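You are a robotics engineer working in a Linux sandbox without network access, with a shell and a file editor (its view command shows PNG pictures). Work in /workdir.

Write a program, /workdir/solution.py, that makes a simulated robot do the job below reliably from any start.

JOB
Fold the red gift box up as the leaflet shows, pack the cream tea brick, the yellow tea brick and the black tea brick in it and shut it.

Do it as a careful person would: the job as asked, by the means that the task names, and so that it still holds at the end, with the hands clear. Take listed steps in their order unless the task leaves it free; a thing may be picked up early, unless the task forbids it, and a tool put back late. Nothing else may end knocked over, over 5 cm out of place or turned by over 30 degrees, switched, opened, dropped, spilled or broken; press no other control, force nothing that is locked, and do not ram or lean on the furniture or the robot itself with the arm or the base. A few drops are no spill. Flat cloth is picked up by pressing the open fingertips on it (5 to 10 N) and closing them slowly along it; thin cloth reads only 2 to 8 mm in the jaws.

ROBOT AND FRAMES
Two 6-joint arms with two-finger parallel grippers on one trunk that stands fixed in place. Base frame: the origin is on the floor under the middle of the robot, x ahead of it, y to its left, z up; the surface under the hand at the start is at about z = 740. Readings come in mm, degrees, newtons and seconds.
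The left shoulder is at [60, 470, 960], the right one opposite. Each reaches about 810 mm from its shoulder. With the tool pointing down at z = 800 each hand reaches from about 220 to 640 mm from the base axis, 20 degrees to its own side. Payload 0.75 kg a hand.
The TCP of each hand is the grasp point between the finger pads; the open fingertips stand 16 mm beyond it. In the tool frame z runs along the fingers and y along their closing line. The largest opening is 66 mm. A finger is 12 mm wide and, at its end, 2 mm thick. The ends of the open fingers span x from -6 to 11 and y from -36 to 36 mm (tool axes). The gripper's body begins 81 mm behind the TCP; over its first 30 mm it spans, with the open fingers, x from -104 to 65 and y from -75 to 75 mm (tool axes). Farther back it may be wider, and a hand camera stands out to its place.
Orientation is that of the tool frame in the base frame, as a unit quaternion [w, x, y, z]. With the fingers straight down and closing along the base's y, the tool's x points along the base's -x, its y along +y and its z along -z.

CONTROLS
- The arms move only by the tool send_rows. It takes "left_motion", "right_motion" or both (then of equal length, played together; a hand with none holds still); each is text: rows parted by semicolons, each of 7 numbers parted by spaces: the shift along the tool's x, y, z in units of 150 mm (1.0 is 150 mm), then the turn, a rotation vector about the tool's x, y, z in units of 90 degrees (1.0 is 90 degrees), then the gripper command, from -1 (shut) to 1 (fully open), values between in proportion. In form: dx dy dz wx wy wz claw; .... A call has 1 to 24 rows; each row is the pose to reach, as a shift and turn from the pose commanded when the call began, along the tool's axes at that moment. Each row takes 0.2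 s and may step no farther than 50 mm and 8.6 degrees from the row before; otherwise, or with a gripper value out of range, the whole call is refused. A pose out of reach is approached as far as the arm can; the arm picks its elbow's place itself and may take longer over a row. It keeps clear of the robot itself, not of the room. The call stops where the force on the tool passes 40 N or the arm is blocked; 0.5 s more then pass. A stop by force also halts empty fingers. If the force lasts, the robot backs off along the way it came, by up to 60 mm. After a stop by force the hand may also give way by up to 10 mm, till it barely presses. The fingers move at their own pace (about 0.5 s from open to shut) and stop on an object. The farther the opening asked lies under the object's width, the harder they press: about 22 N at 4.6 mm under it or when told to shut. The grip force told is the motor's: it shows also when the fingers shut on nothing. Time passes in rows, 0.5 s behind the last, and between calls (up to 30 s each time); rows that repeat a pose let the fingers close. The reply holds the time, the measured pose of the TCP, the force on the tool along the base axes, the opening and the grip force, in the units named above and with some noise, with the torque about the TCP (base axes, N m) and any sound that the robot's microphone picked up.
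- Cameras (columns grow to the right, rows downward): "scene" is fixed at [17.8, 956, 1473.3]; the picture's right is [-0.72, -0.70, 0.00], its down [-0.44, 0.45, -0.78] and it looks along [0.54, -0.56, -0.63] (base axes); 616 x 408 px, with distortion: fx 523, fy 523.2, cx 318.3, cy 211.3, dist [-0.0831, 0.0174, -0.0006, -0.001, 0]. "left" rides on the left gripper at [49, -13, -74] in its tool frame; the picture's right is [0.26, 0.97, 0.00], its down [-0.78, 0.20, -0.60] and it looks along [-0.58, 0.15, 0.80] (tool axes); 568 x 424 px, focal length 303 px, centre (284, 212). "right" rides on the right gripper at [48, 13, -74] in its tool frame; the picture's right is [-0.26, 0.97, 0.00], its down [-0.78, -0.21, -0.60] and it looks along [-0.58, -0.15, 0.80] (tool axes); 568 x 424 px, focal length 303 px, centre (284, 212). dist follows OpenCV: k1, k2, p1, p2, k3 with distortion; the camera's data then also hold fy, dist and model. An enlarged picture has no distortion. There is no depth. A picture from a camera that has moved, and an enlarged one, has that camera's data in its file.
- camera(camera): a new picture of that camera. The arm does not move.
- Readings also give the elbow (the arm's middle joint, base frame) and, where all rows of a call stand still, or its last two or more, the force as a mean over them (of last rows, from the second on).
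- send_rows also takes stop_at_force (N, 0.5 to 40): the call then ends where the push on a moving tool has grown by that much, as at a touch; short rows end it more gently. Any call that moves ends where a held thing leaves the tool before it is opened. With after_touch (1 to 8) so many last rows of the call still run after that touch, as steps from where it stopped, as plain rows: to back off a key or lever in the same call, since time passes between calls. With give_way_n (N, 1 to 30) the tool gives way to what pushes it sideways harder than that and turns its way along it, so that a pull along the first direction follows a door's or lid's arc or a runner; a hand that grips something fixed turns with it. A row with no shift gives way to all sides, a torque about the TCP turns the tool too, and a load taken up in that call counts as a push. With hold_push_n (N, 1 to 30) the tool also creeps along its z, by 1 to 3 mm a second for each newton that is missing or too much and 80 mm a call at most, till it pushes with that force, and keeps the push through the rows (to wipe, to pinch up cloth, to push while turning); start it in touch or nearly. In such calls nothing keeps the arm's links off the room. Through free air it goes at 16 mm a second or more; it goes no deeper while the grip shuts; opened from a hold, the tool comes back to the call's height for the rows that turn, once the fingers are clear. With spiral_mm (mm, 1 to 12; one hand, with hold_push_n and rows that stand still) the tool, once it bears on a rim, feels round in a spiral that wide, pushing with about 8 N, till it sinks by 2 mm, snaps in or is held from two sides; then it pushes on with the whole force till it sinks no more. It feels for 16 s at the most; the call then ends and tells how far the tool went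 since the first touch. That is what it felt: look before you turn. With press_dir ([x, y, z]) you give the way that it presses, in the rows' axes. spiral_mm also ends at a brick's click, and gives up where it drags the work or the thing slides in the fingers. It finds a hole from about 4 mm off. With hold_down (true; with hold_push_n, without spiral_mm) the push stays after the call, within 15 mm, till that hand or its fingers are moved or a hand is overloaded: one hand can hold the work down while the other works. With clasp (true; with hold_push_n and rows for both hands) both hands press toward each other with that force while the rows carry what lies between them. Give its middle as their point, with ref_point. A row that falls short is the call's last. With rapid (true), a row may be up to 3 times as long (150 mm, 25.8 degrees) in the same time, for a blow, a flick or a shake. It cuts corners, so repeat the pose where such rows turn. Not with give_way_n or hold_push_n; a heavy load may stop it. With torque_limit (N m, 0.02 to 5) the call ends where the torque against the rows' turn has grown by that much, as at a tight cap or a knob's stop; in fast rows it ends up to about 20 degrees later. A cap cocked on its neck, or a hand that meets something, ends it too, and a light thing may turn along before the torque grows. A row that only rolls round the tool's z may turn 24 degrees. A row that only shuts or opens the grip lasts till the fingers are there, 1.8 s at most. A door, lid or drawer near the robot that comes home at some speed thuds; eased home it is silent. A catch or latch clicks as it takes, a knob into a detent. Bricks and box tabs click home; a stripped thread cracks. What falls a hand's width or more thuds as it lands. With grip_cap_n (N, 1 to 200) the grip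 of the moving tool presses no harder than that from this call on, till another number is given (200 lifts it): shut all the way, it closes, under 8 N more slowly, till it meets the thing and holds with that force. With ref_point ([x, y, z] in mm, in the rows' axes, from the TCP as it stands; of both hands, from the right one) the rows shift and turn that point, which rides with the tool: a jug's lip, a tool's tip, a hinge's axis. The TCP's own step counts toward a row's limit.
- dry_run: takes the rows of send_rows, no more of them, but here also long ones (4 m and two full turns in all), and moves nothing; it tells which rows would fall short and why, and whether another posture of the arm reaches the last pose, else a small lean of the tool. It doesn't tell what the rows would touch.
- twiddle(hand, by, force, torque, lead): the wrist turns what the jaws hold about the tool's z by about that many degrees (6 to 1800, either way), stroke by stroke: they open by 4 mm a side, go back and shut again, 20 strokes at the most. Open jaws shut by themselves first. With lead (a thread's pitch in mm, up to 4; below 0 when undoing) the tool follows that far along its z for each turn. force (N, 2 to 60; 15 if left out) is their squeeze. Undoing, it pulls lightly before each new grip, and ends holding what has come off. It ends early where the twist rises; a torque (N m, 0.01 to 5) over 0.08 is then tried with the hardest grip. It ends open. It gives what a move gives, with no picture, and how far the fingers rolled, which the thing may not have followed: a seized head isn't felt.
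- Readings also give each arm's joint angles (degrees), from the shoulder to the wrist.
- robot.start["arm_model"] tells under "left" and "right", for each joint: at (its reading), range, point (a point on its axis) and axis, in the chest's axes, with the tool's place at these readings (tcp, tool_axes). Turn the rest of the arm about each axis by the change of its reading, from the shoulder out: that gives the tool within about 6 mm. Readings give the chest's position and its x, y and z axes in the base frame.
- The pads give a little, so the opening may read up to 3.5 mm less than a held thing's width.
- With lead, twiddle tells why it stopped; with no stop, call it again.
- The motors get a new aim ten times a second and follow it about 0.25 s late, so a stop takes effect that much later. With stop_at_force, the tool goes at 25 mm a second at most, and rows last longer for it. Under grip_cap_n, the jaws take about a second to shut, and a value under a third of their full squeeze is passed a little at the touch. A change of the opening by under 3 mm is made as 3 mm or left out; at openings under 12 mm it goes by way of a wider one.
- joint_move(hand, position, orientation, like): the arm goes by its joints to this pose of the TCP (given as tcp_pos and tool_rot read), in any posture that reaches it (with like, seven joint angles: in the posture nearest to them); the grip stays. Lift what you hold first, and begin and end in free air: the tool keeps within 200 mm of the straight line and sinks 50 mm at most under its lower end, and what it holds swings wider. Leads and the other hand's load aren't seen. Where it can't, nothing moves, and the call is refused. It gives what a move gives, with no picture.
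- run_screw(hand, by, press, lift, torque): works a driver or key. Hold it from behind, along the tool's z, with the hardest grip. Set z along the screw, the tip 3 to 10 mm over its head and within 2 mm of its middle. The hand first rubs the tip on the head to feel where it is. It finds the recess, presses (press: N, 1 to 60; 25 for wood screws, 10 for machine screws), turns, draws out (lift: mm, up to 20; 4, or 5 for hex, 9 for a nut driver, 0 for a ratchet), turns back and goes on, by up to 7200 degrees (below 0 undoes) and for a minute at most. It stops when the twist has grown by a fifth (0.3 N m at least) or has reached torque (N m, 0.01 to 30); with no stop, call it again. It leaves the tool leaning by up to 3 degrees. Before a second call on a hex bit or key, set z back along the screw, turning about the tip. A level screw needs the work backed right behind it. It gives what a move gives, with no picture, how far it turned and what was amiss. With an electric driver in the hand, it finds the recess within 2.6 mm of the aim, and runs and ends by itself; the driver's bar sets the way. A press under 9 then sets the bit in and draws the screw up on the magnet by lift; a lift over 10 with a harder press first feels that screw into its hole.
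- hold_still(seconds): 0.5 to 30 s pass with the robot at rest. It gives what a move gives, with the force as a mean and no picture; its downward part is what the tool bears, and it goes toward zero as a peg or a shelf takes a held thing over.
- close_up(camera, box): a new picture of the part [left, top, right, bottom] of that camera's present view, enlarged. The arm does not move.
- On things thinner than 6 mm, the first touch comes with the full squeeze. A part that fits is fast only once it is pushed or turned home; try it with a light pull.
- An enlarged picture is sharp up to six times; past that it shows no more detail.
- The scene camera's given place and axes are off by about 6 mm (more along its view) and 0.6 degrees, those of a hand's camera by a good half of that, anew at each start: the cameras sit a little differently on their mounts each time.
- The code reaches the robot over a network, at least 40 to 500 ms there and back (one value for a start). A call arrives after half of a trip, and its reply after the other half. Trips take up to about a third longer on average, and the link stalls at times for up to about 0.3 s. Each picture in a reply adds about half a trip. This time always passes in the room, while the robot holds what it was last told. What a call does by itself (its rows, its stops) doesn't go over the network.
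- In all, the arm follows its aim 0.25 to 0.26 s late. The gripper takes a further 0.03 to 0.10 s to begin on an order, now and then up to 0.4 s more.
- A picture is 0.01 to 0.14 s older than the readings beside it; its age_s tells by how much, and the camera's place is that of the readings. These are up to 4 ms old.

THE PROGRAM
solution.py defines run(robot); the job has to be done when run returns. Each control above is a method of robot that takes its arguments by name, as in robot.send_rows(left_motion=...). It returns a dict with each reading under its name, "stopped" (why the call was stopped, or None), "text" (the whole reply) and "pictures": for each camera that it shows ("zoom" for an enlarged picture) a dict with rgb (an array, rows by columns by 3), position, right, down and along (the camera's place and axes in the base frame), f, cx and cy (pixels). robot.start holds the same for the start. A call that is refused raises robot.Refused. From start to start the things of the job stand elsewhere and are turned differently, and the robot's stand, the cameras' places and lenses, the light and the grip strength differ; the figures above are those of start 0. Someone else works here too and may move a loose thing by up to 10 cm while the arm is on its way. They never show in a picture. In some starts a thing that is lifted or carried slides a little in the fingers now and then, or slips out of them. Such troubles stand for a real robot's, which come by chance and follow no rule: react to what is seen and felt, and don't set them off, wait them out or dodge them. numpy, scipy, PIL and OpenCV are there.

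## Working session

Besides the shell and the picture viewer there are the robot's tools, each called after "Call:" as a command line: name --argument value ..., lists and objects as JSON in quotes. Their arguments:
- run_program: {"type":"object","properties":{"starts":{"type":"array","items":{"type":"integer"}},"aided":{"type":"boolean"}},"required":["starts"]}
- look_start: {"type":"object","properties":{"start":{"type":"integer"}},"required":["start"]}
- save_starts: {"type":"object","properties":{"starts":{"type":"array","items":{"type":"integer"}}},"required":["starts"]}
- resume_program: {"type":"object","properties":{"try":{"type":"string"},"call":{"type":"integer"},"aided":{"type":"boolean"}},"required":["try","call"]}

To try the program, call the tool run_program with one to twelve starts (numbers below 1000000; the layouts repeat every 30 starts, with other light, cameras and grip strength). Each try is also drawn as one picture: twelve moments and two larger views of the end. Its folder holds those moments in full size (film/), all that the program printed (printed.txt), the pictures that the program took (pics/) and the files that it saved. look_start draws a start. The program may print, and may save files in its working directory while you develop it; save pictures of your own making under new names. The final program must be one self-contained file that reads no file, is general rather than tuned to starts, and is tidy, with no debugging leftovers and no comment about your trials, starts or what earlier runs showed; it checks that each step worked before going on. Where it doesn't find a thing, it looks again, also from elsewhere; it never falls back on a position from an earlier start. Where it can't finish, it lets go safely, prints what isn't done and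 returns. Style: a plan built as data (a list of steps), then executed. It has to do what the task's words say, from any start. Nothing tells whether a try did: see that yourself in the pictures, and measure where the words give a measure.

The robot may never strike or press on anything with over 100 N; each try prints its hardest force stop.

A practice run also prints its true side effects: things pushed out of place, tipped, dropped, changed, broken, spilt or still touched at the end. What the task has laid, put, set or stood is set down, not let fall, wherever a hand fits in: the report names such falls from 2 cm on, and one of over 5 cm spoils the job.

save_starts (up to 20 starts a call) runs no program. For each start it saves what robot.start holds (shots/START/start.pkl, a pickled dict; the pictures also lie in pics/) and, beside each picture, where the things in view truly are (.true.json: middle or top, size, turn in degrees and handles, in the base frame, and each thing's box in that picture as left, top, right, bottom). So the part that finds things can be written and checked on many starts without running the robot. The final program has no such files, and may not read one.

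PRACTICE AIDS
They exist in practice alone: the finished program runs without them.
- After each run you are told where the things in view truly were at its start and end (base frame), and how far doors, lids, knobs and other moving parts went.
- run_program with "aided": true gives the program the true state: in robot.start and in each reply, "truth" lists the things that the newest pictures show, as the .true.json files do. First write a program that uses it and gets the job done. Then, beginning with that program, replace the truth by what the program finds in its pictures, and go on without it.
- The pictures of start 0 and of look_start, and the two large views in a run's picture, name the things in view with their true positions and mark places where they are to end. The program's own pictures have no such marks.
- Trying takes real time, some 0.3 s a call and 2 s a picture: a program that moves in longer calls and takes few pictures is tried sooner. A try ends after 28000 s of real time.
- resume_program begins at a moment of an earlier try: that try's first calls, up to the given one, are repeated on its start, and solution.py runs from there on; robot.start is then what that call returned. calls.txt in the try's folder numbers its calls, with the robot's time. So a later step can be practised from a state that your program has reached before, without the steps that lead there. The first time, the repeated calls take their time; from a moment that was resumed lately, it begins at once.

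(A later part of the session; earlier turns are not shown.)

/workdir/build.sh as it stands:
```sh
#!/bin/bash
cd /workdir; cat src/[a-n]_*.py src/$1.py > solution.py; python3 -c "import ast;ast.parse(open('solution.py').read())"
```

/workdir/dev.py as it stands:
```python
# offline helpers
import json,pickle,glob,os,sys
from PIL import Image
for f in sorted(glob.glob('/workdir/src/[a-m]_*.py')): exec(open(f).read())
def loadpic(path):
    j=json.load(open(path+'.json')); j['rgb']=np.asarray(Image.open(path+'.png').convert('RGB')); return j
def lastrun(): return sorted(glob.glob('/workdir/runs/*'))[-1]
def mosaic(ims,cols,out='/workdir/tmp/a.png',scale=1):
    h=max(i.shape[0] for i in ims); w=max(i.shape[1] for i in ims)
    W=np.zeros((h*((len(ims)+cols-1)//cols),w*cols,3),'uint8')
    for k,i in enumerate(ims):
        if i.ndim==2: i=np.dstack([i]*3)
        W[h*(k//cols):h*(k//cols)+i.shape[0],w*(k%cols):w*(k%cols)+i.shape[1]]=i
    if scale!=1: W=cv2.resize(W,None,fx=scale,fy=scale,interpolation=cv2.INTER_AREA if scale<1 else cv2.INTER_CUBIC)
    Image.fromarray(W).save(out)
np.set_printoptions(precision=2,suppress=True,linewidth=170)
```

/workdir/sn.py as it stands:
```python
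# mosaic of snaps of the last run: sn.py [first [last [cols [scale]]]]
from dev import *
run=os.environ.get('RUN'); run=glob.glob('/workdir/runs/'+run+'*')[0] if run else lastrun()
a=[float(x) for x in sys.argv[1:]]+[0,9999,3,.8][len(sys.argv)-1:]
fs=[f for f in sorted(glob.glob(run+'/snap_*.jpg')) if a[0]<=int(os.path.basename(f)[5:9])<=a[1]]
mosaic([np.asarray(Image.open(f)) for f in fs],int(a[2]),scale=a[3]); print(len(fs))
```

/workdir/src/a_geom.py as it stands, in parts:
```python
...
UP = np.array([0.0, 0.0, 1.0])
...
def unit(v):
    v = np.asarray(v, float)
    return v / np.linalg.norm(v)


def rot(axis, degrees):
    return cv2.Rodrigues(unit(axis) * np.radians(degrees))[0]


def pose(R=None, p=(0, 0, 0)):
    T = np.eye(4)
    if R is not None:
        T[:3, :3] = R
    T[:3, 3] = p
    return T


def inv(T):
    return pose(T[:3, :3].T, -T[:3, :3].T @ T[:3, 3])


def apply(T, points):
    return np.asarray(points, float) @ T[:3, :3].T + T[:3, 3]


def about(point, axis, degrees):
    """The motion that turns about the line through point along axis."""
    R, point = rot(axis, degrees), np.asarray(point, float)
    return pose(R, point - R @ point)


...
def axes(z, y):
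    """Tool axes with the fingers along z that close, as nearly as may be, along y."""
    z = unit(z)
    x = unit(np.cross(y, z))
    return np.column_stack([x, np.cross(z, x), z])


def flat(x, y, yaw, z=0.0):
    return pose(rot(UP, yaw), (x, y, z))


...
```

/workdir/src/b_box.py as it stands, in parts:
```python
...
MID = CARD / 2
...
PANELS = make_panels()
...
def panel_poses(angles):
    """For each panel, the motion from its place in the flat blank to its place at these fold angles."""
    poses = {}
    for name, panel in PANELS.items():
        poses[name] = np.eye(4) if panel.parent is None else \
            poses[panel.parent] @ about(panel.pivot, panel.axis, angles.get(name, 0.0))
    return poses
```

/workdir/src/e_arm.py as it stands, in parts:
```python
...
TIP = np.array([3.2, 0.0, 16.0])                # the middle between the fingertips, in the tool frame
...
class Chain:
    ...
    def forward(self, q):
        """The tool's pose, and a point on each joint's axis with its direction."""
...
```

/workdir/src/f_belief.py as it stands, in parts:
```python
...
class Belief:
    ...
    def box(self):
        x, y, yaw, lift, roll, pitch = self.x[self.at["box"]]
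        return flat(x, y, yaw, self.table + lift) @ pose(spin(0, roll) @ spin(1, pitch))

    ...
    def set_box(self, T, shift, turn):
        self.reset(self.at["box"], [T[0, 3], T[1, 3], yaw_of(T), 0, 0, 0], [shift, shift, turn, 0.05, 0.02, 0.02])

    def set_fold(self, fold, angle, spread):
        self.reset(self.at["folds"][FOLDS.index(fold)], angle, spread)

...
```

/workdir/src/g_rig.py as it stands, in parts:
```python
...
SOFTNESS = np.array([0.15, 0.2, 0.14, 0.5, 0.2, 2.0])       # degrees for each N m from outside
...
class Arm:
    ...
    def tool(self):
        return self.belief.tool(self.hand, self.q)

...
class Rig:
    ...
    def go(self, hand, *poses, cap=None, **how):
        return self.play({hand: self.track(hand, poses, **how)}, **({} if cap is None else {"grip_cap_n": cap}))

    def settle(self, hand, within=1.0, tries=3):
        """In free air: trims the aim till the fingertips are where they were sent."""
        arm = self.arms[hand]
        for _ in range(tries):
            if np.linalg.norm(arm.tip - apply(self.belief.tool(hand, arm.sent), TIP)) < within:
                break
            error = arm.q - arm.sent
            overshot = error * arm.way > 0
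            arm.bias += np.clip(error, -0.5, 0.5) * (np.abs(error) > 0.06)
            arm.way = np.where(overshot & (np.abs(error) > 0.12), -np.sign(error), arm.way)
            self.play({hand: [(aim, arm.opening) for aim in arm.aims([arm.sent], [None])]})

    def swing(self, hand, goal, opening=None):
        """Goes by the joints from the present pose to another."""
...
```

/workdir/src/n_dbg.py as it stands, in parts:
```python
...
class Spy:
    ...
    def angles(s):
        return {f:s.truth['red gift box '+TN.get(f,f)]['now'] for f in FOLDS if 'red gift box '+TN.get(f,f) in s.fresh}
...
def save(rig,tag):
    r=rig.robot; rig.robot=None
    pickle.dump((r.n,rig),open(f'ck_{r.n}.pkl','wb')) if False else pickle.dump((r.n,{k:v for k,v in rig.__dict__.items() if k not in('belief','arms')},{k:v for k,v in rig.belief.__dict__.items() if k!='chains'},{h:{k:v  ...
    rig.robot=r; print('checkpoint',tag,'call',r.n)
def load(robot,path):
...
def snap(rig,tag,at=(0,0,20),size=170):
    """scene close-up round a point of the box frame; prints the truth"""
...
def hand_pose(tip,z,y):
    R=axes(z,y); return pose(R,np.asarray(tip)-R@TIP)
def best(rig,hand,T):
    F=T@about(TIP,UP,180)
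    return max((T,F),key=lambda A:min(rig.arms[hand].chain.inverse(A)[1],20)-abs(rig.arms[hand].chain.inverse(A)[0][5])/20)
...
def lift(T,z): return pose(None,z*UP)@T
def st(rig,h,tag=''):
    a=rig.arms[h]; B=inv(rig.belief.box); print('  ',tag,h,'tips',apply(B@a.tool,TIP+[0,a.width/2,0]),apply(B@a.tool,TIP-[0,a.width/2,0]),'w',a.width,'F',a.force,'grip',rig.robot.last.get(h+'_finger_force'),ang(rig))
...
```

```bash
cd /workdir
python3 - <<'E'
s=open('/workdir/src/g_rig.py').read()
s=s.replace('''    def settle(self''','''    def stiffness(self, hand):
        """The force (N) that each mm of lag of the fingertips stands for."""
        T, points, directions = self.arms[hand].chain.forward(self.arms[hand].q)
        J = np.cross(directions, apply(T, TIP) - points)
        return np.linalg.inv(J.T @ (np.radians(SOFTNESS)[:, None] * J) / 1000 + 0.1 * np.eye(3))

    def force_through(self, hand, poses, pushes, limit=24.0, every=4, within=1.5, **how):
        """Follows poses against a load: what the tips lag behind is added to the expected pushes."""
        arm, extra = self.arms[hand], np.zeros(3)
        pushes = np.broadcast_to(pushes, (len(poses), 3))
        parts = [range(k, min(k + every, len(poses))) for k in range(0, len(poses), every)]
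        for n, part in enumerate(parts + [[len(poses) - 1]] * 4):
            wanted = np.array([pushes[k] + extra for k in part])
            wanted *= np.minimum(1, limit / (np.linalg.norm(wanted, axis=1, keepdims=True) + 1e-9))
            if self.go(hand, *[poses[k] for k in part], push=wanted, **how):
                break
            lag = apply(poses[part[-1]], TIP) - arm.tip
            if n >= len(parts) - 1 and (np.linalg.norm(lag) < within or n >= len(parts) and np.linalg.norm(wanted[-1]) > limit - 0.1):
                break
            extra = wanted[-1] - pushes[part[-1]] + self.stiffness(hand) @ lag
        return wanted[-1]

    def settle(self''')
open('/workdir/src/g_rig.py','w').write(s)
E
cat > src/n_exp.py <<'E'
def sync(rig):
    """belief <- truth"""
    r=rig.robot; b=r.truth['red gift box']; be=rig.belief
    be.set_box(flat(*b['centre'][:2],b['yaw']),1,1)
    for f,a in r.angles().items(): be.set_fold(f,a,1)
    return be.box
def posture(B,toward,lean,closing):
    """toward, closing in box frame"""
    d=B[:3,:3]@unit(np.r_[toward,0][:3]); z=rot(np.cross(UP,d),lean)@-UP
    return axes(z,B[:3,:3]@np.r_[closing,0][:3])
def flipbest(rig,h,R,p):
    return best(rig,h,pose(R,p-R@TIP))[:3,:3]
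def at(R,p,point=TIP): return pose(R,p-R@point)
def finger(R,d,w):
    """tool point: inner tip edge of the finger that lies toward d"""
    return TIP+[0,np.sign(R[:,1]@d)*w/2,0]
def travel(rig,h,T,opening=None,high=110):
    arm=rig.arms[h]; now=rig.belief.tool(h,arm.sent); z=rig.belief.table+high
    up=lambda A: lift(A,max(z-apply(A,TIP)[2],0))
    if apply(now,TIP)[2]<z-1: rig.go(h,up(now),speed=20)
    rig.swing(h,up(T),opening=opening); rig.go(h,T,speed=16)
def park(rig,h,high=110):
    s=1 if h=='left' else -1
    travel(rig,h,at(axes(-UP,[0,1,0]),np.array([330,s*330,rig.belief.table+max(high,200)])),high=high)
def hold(rig,h,spot,toward,lean=25,f=18,high=110,closing=None):
    B=rig.belief.box; p=apply(B,spot); R=flipbest(rig,h,posture(B,toward,lean,toward if closing is None else closing),p); T=at(R,p)
    travel(rig,h,lift(T,8),opening=0,high=high); rig.go(h,T,T,push=[-f/2*UP,-f*UP])
def unhold(rig,h,up=70):
    T=rig.belief.tool(h,rig.arms[h].sent); rig.go(h,pose(None,-up*T[:3,2])@T)
def pinch_ear(rig,h,s):
    B=rig.belief.box; u,v=s*B[:3,0],B[:3,1]; arm=rig.arms[h]
    inner=apply(B,(s*97,76,.5)); w=52; ax=np.cross(UP,u)
    T0=best(rig,h,hand_pose(inner+u*w/2,-UP,u)); T=about(inner,ax,2.5)@T0
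    travel(rig,h,lift(T,6),opening=w); rig.go(h,T,push=-4*UP)
    rig.go(h,T,T,T,T,T,T,opening=0,push=-4*UP,cap=10)
    T=lift(T0,-2.5); rig.go(h,T,push=-5*UP); st(rig,h,'pinched')
    return T
def rock_side(rig,h,s,T,a=45):
    B=rig.belief.box; ax=np.cross(UP,s*B[:3,0]); piv=apply(B,(s*101.5,80,-1))
    rig.go(h,*[about(piv,ax,-b)@T for b in np.arange(5,a+1,5)],push=-4*UP,cap=18,speed=10); st(rig,h,'rocked')
    P=about(piv,ax,-18)@T
    rig.go(h,*[about(piv,ax,-b)@T for b in np.arange(a,17,-5)],P,speed=14); rig.go(h,lift(P,2),lift(P,4),opening=46,cap=200); rig.go(h,pose(None,-40*P[:3,2])@P)
def sweep(rig,h,name,along,top,r,lean=35,w=30,k=.22,start=None,back=True,side_lean=0):
    be=rig.belief; P=PANELS[name]; F=be.box@panel_poses(be.angles)[P.parent]; arm=rig.arms[h]
    out=be.box[:3,:3]@P.out; piv=apply(F,P.pivot+along*P.axis); ax=F[:3,:3]@P.axis
    R=flipbest(rig,h,posture(be.box,P.out,lean,P.out),piv+r*out); pt=finger(R,out,w)
    def arc(a):
        M=rot(ax,a); p=piv+M@(r*out-MID*UP); p[2]=max(p[2],be.table+1.5); return at(R,p,pt)
    a0=be.angles[name] if start is None else start
    T=arc(0); far=pose(None,(P.length-r+10)*out)@T
    travel(rig,h,far,opening=w); rig.go(h,T,speed=6)
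    s=np.arange(5,top+.1,5.)
    f=rig.force_through(h,[arc(a) for a in s],[rot(ax,a)@UP*k*44.5/r*max(min(a-a0,13+.42*(a-13)),0) for a in s],every=6,speed=8); st(rig,h,'top %s'%f)
    if back:
        s=np.arange(top,.58*(top-13)-12,-10)
        rig.go(h,*[arc(a) for a in s],push=[f*max(1-3*j/len(s),0) for j in range(len(s))],speed=12); rig.go(h,pose(None,20*out+50*UP)@arc(s[-1]),speed=16); st(rig,h,'rest')
E
cat > src/x_2.py <<'E'
def run(robot):
    rig=load(robot,'010_start12/ck_37.pkl'); be=rig.belief
    snap(rig,'pre',(0,0,0),300); B=sync(rig)
    h='left'; T=pinch_ear(rig,h,-1)
    G=flat(380,0,-90,B[2,3]); T2=G@inv(B)@T
    rig.go(h,lift(T,2),lift(T2,2),speed=10); be.set_box(G,1,1); rig.go(h,T2,push=-3*UP); snap(rig,'L1',(0,0,0),300)
    rock_side(rig,h,-1,T2); park(rig,h); snap(rig,'rocked',(0,0,0),200); sync(rig)
    h='right'; T=pinch_ear(rig,h,1); rock_side(rig,h,1,T); snap(rig,'rocked',(0,0,0),200); sync(rig)
    save(rig,'started')
    for h,o,s in (('right','left',1),('left','right',-1)):
        park(rig,h); hold(rig,o,(-s*30,0,1),(-s,0)); snap(rig,'hold',(0,0,0),200); sync(rig)
        sweep(rig,h,h+' side',0,130,35); unhold(rig,o); snap(rig,'swept',(0,0,0),200); sync(rig)
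    save(rig,'sides')
E
./build.sh x_2
```

```text
(no output)
```

Call:
resume_program --try "010_start12" --call 37 --aided true

```text
start 12: the program crashed; ended at 81 s after 11 calls; force stops 0; side effects: brick box left back ear is still touched; picture: runs/022_start12/film.png
truly, at the start (base frame, mm): red gift box middle [406.0, 112.0, 741.0], turned 31.0 degrees; tea brick middle [551.0, -61.0, 749.0], turned 58.0 degrees; red gift box inside top [405.0, 113.0, 743.0], turned 31.0 degrees; tea brick middle [279.0, -153.0, 749.0], turned 10.0 degrees; tea brick middle [368.0, -188.0, 749.0], turned 105.0 degrees; red gift box back wall middle [363.0, 185.0, 741.0], turned to -0.0 degrees (shut 90.0, open 0.0); red gift box left back ear middle [257.0, 121.0, 741.0], turned to 0.0 degrees (shut 90.0, open 0.0); red gift box left side middle [299.0, 49.0, 741.0], turned to 0.0 degrees (shut 90.0, open 0.0); red gift box lid middle [323.0, 253.0, 741.0], turned to -0.0 degrees (shut 90.0, open 0.0); red gift box left lid wing middle [224.0, 197.0, 741.0], turned to 0.0 degrees (shut 90.0, open 0.0); red gift box left front ear middle [343.0, -26.0, 741.0], turned to -0.0 degrees (shut 90.0, open 0.0); red gift box front wall middle [449.0, 39.0, 741.0], turned to -0.0 degrees (shut 90.0, open 0.0); red gift box lid flap middle [285.0, 317.0, 741.0], turned to 0.0 degrees (shut 90.0, open 0.0); red gift box right back ear middle [470.0, 247.0, 741.0], turned to 0.0 degrees (shut 90.0, open 0.0); red gift box right lid wing middle [419.0, 313.0, 741.0], turned to 0.0 degrees (shut 90.0, open 0.0); red gift box wall top middle [462.0, 17.0, 741.0], turned to -0.0 degrees (shut 90.0, open 0.0)
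truly, at the end (base frame, mm): red gift box middle [382.0, 1.0, 742.0], turned -87.0 degrees; tea brick middle [570.0, -155.0, 749.0], turned 117.0 degrees; tea brick middle [246.0, -166.0, 749.0], turned 31.0 degrees; tea brick middle [315.0, -225.0, 749.0], turned 140.0 degrees; red gift box left back ear middle [459.0, 129.0, 742.0], turned to 0.1 degrees (shut 90.0, open 0.0); red gift box left side middle [375.0, 125.0, 742.0], turned to -0.0 degrees (shut 90.0, open 0.0); red gift box left lid wing middle [542.0, 123.0, 742.0], turned to 0.1 degrees (shut 90.0, open 0.0); red gift box back wall middle [466.0, 6.0, 742.0], turned to -0.0 degrees (shut 90.0, open 0.0); red gift box lid middle [545.0, 10.0, 742.0], turned to 0.0 degrees (shut 90.0, open 0.0); red gift box left front ear middle [289.0, 120.0, 742.0], turned to 0.0 degrees (shut 90.0, open 0.0); red gift box front wall middle [298.0, -4.0, 742.0], turned to 0.0 degrees (shut 90.0, open 0.0); red gift box lid flap middle [620.0, 14.0, 742.0], turned to -0.0 degrees (shut 90.0, open 0.0); red gift box wall top middle [272.0, -5.0, 742.0], turned to 0.0 degrees (shut 90.0, open 0.0); red gift box inner wall middle [247.0, -6.0, 742.0], turned to -0.0 degrees (shut 90.0, open 0.0); red gift box right back ear middle [472.0, -118.0, 742.0], turned to 0.0 degrees (shut 90.0, open 0.0); red gift box right lid wing middle [554.0, -103.0, 742.0], turned to 0.0 degrees (shut 90.0, open 0.0)
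truly, parts that move: red gift box back wall turns from 90 (shut) to 0 (open) degrees: -0 at the start, -0.1 to -0 on the way, -0 at the end; red gift box left back ear turns from 90 (shut) to 0 (open) degrees: 0 at the start, 0 to 0.2 on the way, 0.1 at the end; red gift box left side turns from 90 (shut) to 0 (open) degrees: 0 at the start, -0.2 to 2.4 on the way, -0 at the end; red gift box lid turns from 90 (shut) to 0 (open) degrees: -0 at the start, -0 to 0.1 on the way, 0 at the end; red gift box left lid wing turns from 90 (shut) to 0 (open) degrees: 0 at the start, 0 to 0.1 on the way, 0.1 at the end; red gift box left front ear turns from 90 (shut) to 0 (open) degrees: -0 at the start, -0 to -0 on the way, 0 at the end; red gift box front wall turns from 90 (shut) to 0 (open) degrees: -0 at the start, -0 to -0 on the way, 0 at the end; red gift box lid flap turns from 90 (shut) to 0 (open) degrees: 0 at the start, 0 to 0 on the way, -0 at the end
[38 55s] pre box [406, 112, 741] 31 tilt 0 
   pinched left tips [-99.   76.8   2.8] [-144.3   77.1    2.5] w 45.3 F [-0.9  1.6 23.3] grip 9.4 | t0 ls=2.4
[48 81s] L1 box [382, 1, 742] -87 tilt 0 
Traceback (most recent call last):
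  File "solution.py", line 886, in run
    rock_side(rig,h,-1,T2); park(rig,h); snap(rig,'rocked',(0,0,0),200); sync(rig)
    ~~~~~~~~~^^^^^^^^^^^^^
  File "solution.py", line 863, in rock_side
    rig.go(h,*[about(piv,ax,-b)@T for b in np.arange(5,a+1,5)],push=-4*UP,cap=18,speed=10); st(rig,h,'rocked')
    ~~~~~~^^^^^^^^^^^^^^^^^^^^^^^^^^^^^^^^^^^^^^^^^^^^^^^^^^^^^^^^^^^^^^^^^^^^^^^^^^^^^^^^
  File "solution.py", line 699, in go
    return self.play({hand: self.track(hand, poses, **how)}, **({} if cap is None else {"grip_cap_n": cap}))
                            ~~~~~~~~~~^^^^^^^^^^^^^^^^^^^^
  File "solution.py", line 692, in track
    readings += [arm.reading_for(T) for T in part]
                 ~~~~~~~~~~~~~~~^^^
  File "solution.py", line 612, in reading_for
    raise Trouble(f"the {self.hand} hand does not reach {np.round(T[:3, 3])}")
<run_path>.Trouble: the left hand does not reach [453. 113. 762.]
```

```bash
cd /workdir && python3 sn.py 0 9999 4 0.55
```

```text
2
```

View /workdir/tmp/a.png

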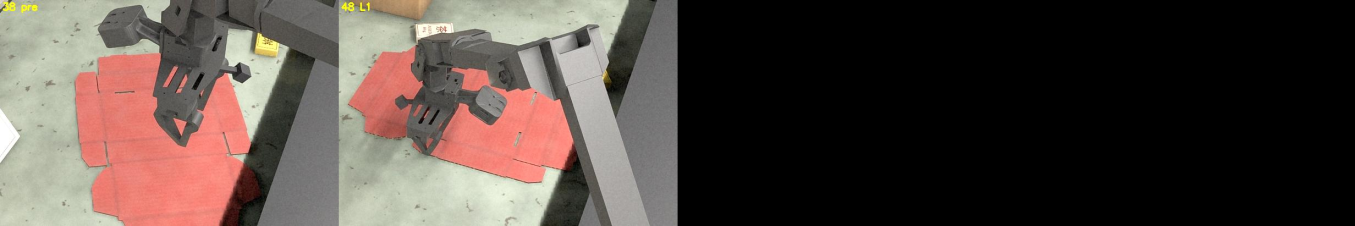

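```bash
cd /workdir && cat >> src/n_exp.py <<'E'
def start_lift(rig,h,edge,out,path,G,lean=7,closing_lean=0,ft=4,steps=1):
    """edge, out in box frame; path: list of (inward, up)"""
    be=rig.belief; B=be.box; arm=rig.arms[h]; o=B[:3,:3]@np.r_[out,0]; p=apply(B,(*edge,0))
    R=flipbest(rig,h,posture(B,out,lean,out),p); pt=finger(R,o,66)
    T=at(R,p+4*o,pt); travel(rig,h,lift(T,7),opening=66); rig.go(h,T,T,push=[-4*UP,-9*UP])
    dz=(apply(arm.tool,pt)-p)[2]; T=lift(T,dz); st(rig,h,'down %.1f'%dz)
    rig.go(h,T,T,T,T,T,opening=0,push=-9*UP-G*.7*o,cap=G); st(rig,h,'closed')
    for part in np.array_split(np.array(path),steps):
        rig.go(h,*[pose(None,-a*o+b*UP)@T for a,b in part],push=[-G*o+UP*ft*min(b/15,1) for a,b in part],speed=6); st(rig,h,'lifted')
    P=be.tool(h,arm.sent); rig.go(h,pose(None,8*o)@P,pose(None,12*o+10*UP)@P,opening=[66,66],cap=200); st(rig,h,'released')
def side_path(top): return [(44.5*(1-np.cos(a)),44.5*np.sin(a)) for a in np.radians(np.arange(2.5,top+1,2.5))]
E
cat > src/x_2.py <<'E'
def run(robot):
    rig=load(robot,'010_start12/ck_37.pkl'); be=rig.belief
    snap(rig,'pre',(0,0,0),300); B=sync(rig)
    h='left'; T=pinch_ear(rig,h,-1)
    G=flat(400,0,-93,B[2,3]); T2=G@inv(B)@T
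    rig.go(h,lift(T,2),lift(T2,2),speed=10); be.set_box(G,1,1); rig.go(h,T2,push=-3*UP)
    rig.go(h,T2,T2,opening=56,cap=200); park(rig,h); snap(rig,'L1',(0,0,0),300); sync(rig)
    save(rig,'L1')
    for h,o,s,G in (('right','left',1,7),('left','right',-1,12)):
        park(rig,h); hold(rig,o,(-s*30,0,1),(-s,0)); snap(rig,'hold',(0,0,0),200); sync(rig)
        start_lift(rig,h,(s*146,0),(s,0),side_path(40),G,steps=4); snap(rig,'started',(0,0,0),200); sync(rig)
        if be.angles[h+' side']<4: unhold(rig,o); continue
        sweep(rig,h,h+' side',0,130,35); unhold(rig,o); snap(rig,'swept',(0,0,0),200); sync(rig)
    save(rig,'sides')
E
./build.sh x_2
```

```text
(no output)
```

Call:
resume_program --try "010_start12" --call 37 --aided true

```text
start 12: the program ran to its end; ended at 165 s after 68 calls; force stops 0; side effects: none; picture: runs/023_start12/film.png
truly, at the start (base frame, mm): red gift box middle [406.0, 112.0, 741.0], turned 31.0 degrees; tea brick middle [551.0, -61.0, 749.0], turned 58.0 degrees; red gift box inside top [405.0, 113.0, 743.0], turned 31.0 degrees; tea brick middle [279.0, -153.0, 749.0], turned 10.0 degrees; tea brick middle [368.0, -188.0, 749.0], turned 105.0 degrees; red gift box back wall middle [363.0, 185.0, 741.0], turned to -0.0 degrees (shut 90.0, open 0.0); red gift box left back ear middle [257.0, 121.0, 741.0], turned to 0.0 degrees (shut 90.0, open 0.0); red gift box left side middle [299.0, 49.0, 741.0], turned to 0.0 degrees (shut 90.0, open 0.0); red gift box lid middle [323.0, 253.0, 741.0], turned to -0.0 degrees (shut 90.0, open 0.0); red gift box left lid wing middle [224.0, 197.0, 741.0], turned to 0.0 degrees (shut 90.0, open 0.0); red gift box left front ear middle [343.0, -26.0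, 741.0], turned to -0.0 degrees (shut 90.0, open 0.0); red gift box front wall middle [449.0, 39.0, 741.0], turned to -0.0 degrees (shut 90.0, open 0.0); red gift box lid flap middle [285.0, 317.0, 741.0], turned to 0.0 degrees (shut 90.0, open 0.0); red gift box right back ear middle [470.0, 247.0, 741.0], turned to 0.0 degrees (shut 90.0, open 0.0); red gift box right lid wing middle [419.0, 313.0, 741.0], turned to 0.0 degrees (shut 90.0, open 0.0); red gift box wall top middle [462.0, 17.0, 741.0], turned to -0.0 degrees (shut 90.0, open 0.0)
truly, at the end (base frame, mm): red gift box middle [406.0, -9.0, 742.0], turned -89.0 degrees; tea brick middle [573.0, -173.0, 749.0], turned 108.0 degrees; red gift box inside top [408.0, -9.0, 743.0], turned -89.0 degrees; red gift box left side middle [405.0, 100.0, 763.0], turned to 70.7 degrees (shut 90.0, open 0.0); red gift box right side middle [408.0, -134.0, 742.0], turned to 0.0 degrees (shut 90.0, open 0.0); red gift box left back ear middle [489.0, 101.0, 763.0], turned to 0.0 degrees (shut 90.0, open 0.0); red gift box left front ear middle [318.0, 98.0, 763.0], turned to 0.0 degrees (shut 90.0, open 0.0); red gift box back wall middle [491.0, -8.0, 741.0], turned to -0.0 degrees (shut 90.0, open 0.0); red gift box front wall middle [322.0, -11.0, 742.0], turned to 0.1 degrees (shut 90.0, open 0.0); red gift box right back ear middle [492.0, -132.0, 742.0], turned to 0.1 degrees (shut 90.0, open 0.0); red gift box right front ear middle [321.0, -135.0, 742.0], turned to 0.1 degrees (shut 90.0, open 0.0); red gift box wall top middle [296.0, -11.0, 742.0], turned to 0.0 degrees (shut 90.0, open 0.0); red gift box inner wall middle [271.0, -11.0, 742.0], turned to 0.0 degrees (shut 90.0, open 0.0); red gift box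 lid middle [570.0, -7.0, 741.0], turned to 0.0 degrees (shut 90.0, open 0.0); red gift box right lid wing middle [574.0, -121.0, 742.0], turned to 0.0 degrees (shut 90.0, open 0.0); red gift box left lid wing middle [571.0, 106.0, 742.0], turned to 0.1 degrees (shut 90.0, open 0.0)
truly, parts that move: red gift box back wall turns from 90 (shut) to 0 (open) degrees: -0 at the start, -0.1 to -0 on the way, -0 at the end; red gift box left back ear turns from 90 (shut) to 0 (open) degrees: 0 at the start, 0 to 0.5 on the way, 0 at the end; red gift box left side turns from 90 (shut) to 0 (open) degrees: 0 at the start, -0.3 to 127.6 on the way, 70.7 at the end; red gift box lid turns from 90 (shut) to 0 (open) degrees: -0 at the start, -0 to 0.2 on the way, 0 at the end; red gift box left lid wing turns from 90 (shut) to 0 (open) degrees: 0 at the start, 0 to 0.1 on the way, 0.1 at the end; red gift box left front ear turns from 90 (shut) to 0 (open) degrees: -0 at the start, -0 to -0 on the way, 0 at the end; red gift box front wall turns from 90 (shut) to 0 (open) degrees: -0 at the start, -0 to 0.1 on the way, 0.1 at the end; red gift box lid flap turns from 90 (shut) to 0 (open) degrees: 0 at the start, 0 to 0 on the way, -0 at the end
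[38 55s] pre box [406, 112, 741] 31 tilt 0 
   pinched left tips [-97.9  76.9   2.7] [-144.4   76.9    2.5] w 46.5 F [-1.8  3.2 24. ] grip 8.6 | t0 lid=0.2 ls=2.9 lbe=0.3
[53 93s] L1 box [404, -8, 742] -88 tilt 0 
checkpoint L1 call 53
[59 100s] hold box [404, -8, 741] -88 tilt 0 
   down 1.9 right tips [83.4 -2.7  9.8] [148.9  -2.1   1.9] w 66.0 F [ 2.8  2.8 20.7] grip 0.1 | t0 
   closed right tips [91.5 -5.1  9.1] [138.   -4.5   3.4] w 46.8 F [ 0.3 -0.8 -1.3] grip 0.1 | t0 
   lifted right tips [99.2 -1.4 20.8] [118.8  -1.2  18.2] w 19.8 F [-0.4 -1.1 -5.8] grip 0.0 | t0 
   lifted right tips [107.   -0.9  26.3] [107.   -0.9  26.3] w 0.0 F [-3.1 -2.7 -6.8] grip 8.7 | t0 
   lifted right tips [104.2  -0.6  34.1] [104.2  -0.6  34.1] w 0.0 F [-2.2 -2.1 -6.1] grip 8.5 | t0 
   lifted right tips [99.6 -0.9 39.7] [99.6 -0.9 39.7] w 0.0 F [-2.5 -1.8 -7.3] grip 8.3 | t0 
   released right tips [84.4 -0.4 48.8] [149.9  -0.3  40.7] w 66.0 F [ 9.4 10.1 -5.2] grip 0.0 | t0 
[69 115s] started box [405, -9, 741] -88 tilt 0 
[78 127s] hold box [404, -6, 741] -88 tilt 0 
   down -1.1 left tips [-151.2   -2.8   -1.1] [-85.7  -3.4   6.8] w 66.0 F [-2.1  2.4 14.7] grip 0.3 | t0 
   closed left tips [-147.9   -2.6   -1.3] [-94.9  -2.2   4.8] w 53.4 F [-6.3 12.5 14.4] grip 4.0 | t0 
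   lifted left tips [-140.    -1.8    5.3] [-101.    -2.     9.8] w 39.3 F [-4.1 11.1 -8.3] grip 5.4 | t0 ls=8.6
   lifted left tips [-113.1    0.1   28. ] [-94.1   0.   31. ] w 19.2 F [ 2.6 -1.2 -6.4] grip 0.0 | t0 ls=5.1
   lifted left tips [-102.     0.6   34.2] [-102.     0.6   34.2] w 0.0 F [-0.4  0.4 -6.5] grip 16.9 | t0 ls=5.1
   lifted left tips [-97.4  -1.3  40.5] [-97.4  -1.3  40.5] w 0.0 F [ 0.4  0.4 -6.3] grip 16.0 | t0 ls=5.1
   released left tips [-151.2   -0.3   36.2] [-85.7  -0.3  44.4] w 66.0 F [ 8.2 -8.9 -5.2] grip 0.1 | t0 ls=5.1
[88 142s] started box [407, -8, 741] -89 tilt 0 ls=5
   top [-9.3  4.9 16.8] left tips [-79.1  -1.1  24.9] [-54.5  -1.2  42. ] w 30.0 F [ 1.2  1.6 -5.6] grip 0.9 | t0 ls=127.3
   rest left tips [-141.     0.4   81. ] [-116.5    0.4   98.3] w 30.0 F [ 8.5 -6.  -5. ] grip 0.1 | t0 ls=70.8
[105 165s] swept box [406, -9, 742] -89 tilt 0 ls=70
checkpoint sides call 105
```

```bash
cd /workdir && ls && wc -l src/*.py && cat build.sh sn.py dev.py
```

```text
an1.py
an2.py
an3.py
an4.py
an5.py
an6.py
an_g.py
build.sh
dev.py
pics
runs
shots
sn.py
solution.py
src
start0
tmp
   72 src/a_geom.py
   66 src/b_box.py
   55 src/c_view.py
   83 src/d_fit.py
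  100 src/e_arm.py
  187 src/f_belief.py
  185 src/g_rig.py
   75 src/n_dbg.py
   67 src/n_exp.py
   25 src/x_1.py
   14 src/x_2.py
   52 src/x_calib.py
   23 src/x_fric.py
 1004 total
#!/bin/bash
cd /workdir; cat src/[a-n]_*.py src/$1.py > solution.py; python3 -c "import ast;ast.parse(open('solution.py').read())"
# mosaic of snaps of the last run: sn.py [first [last [cols [scale]]]]
from dev import *
run=os.environ.get('RUN'); run=glob.glob('/workdir/runs/'+run+'*')[0] if run else lastrun()
a=[float(x) for x in sys.argv[1:]]+[0,9999,3,.8][len(sys.argv)-1:]
fs=[f for f in sorted(glob.glob(run+'/snap_*.jpg')) if a[0]<=int(os.path.basename(f)[5:9])<=a[1]]
mosaic([np.asarray(Image.open(f)) for f in fs],int(a[2]),scale=a[3]); print(len(fs))
# offline helpers
import json,pickle,glob,os,sys
from PIL import Image
for f in sorted(glob.glob('/workdir/src/[a-m]_*.py')): exec(open(f).read())
def loadpic(path):
    j=json.load(open(path+'.json')); j['rgb']=np.asarray(Image.open(path+'.png').convert('RGB')); return j
def lastrun(): return sorted(glob.glob('/workdir/runs/*'))[-1]
def mosaic(ims,cols,out='/workdir/tmp/a.png',scale=1):
    h=max(i.shape[0] for i in ims); w=max(i.shape[1] for i in ims)
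    W=np.zeros((h*((len(ims)+cols-1)//cols),w*cols,3),'uint8')
    for k,i in enumerate(ims):
        if i.ndim==2: i=np.dstack([i]*3)
        W[h*(k//cols):h*(k//cols)+i.shape[0],w*(k%cols):w*(k%cols)+i.shape[1]]=i
    if scale!=1: W=cv2.resize(W,None,fx=scale,fy=scale,interpolation=cv2.INTER_AREA if scale<1 else cv2.INTER_CUBIC)
    Image.fromarray(W).save(out)
np.set_printoptions(precision=2,suppress=True,linewidth=170)
```

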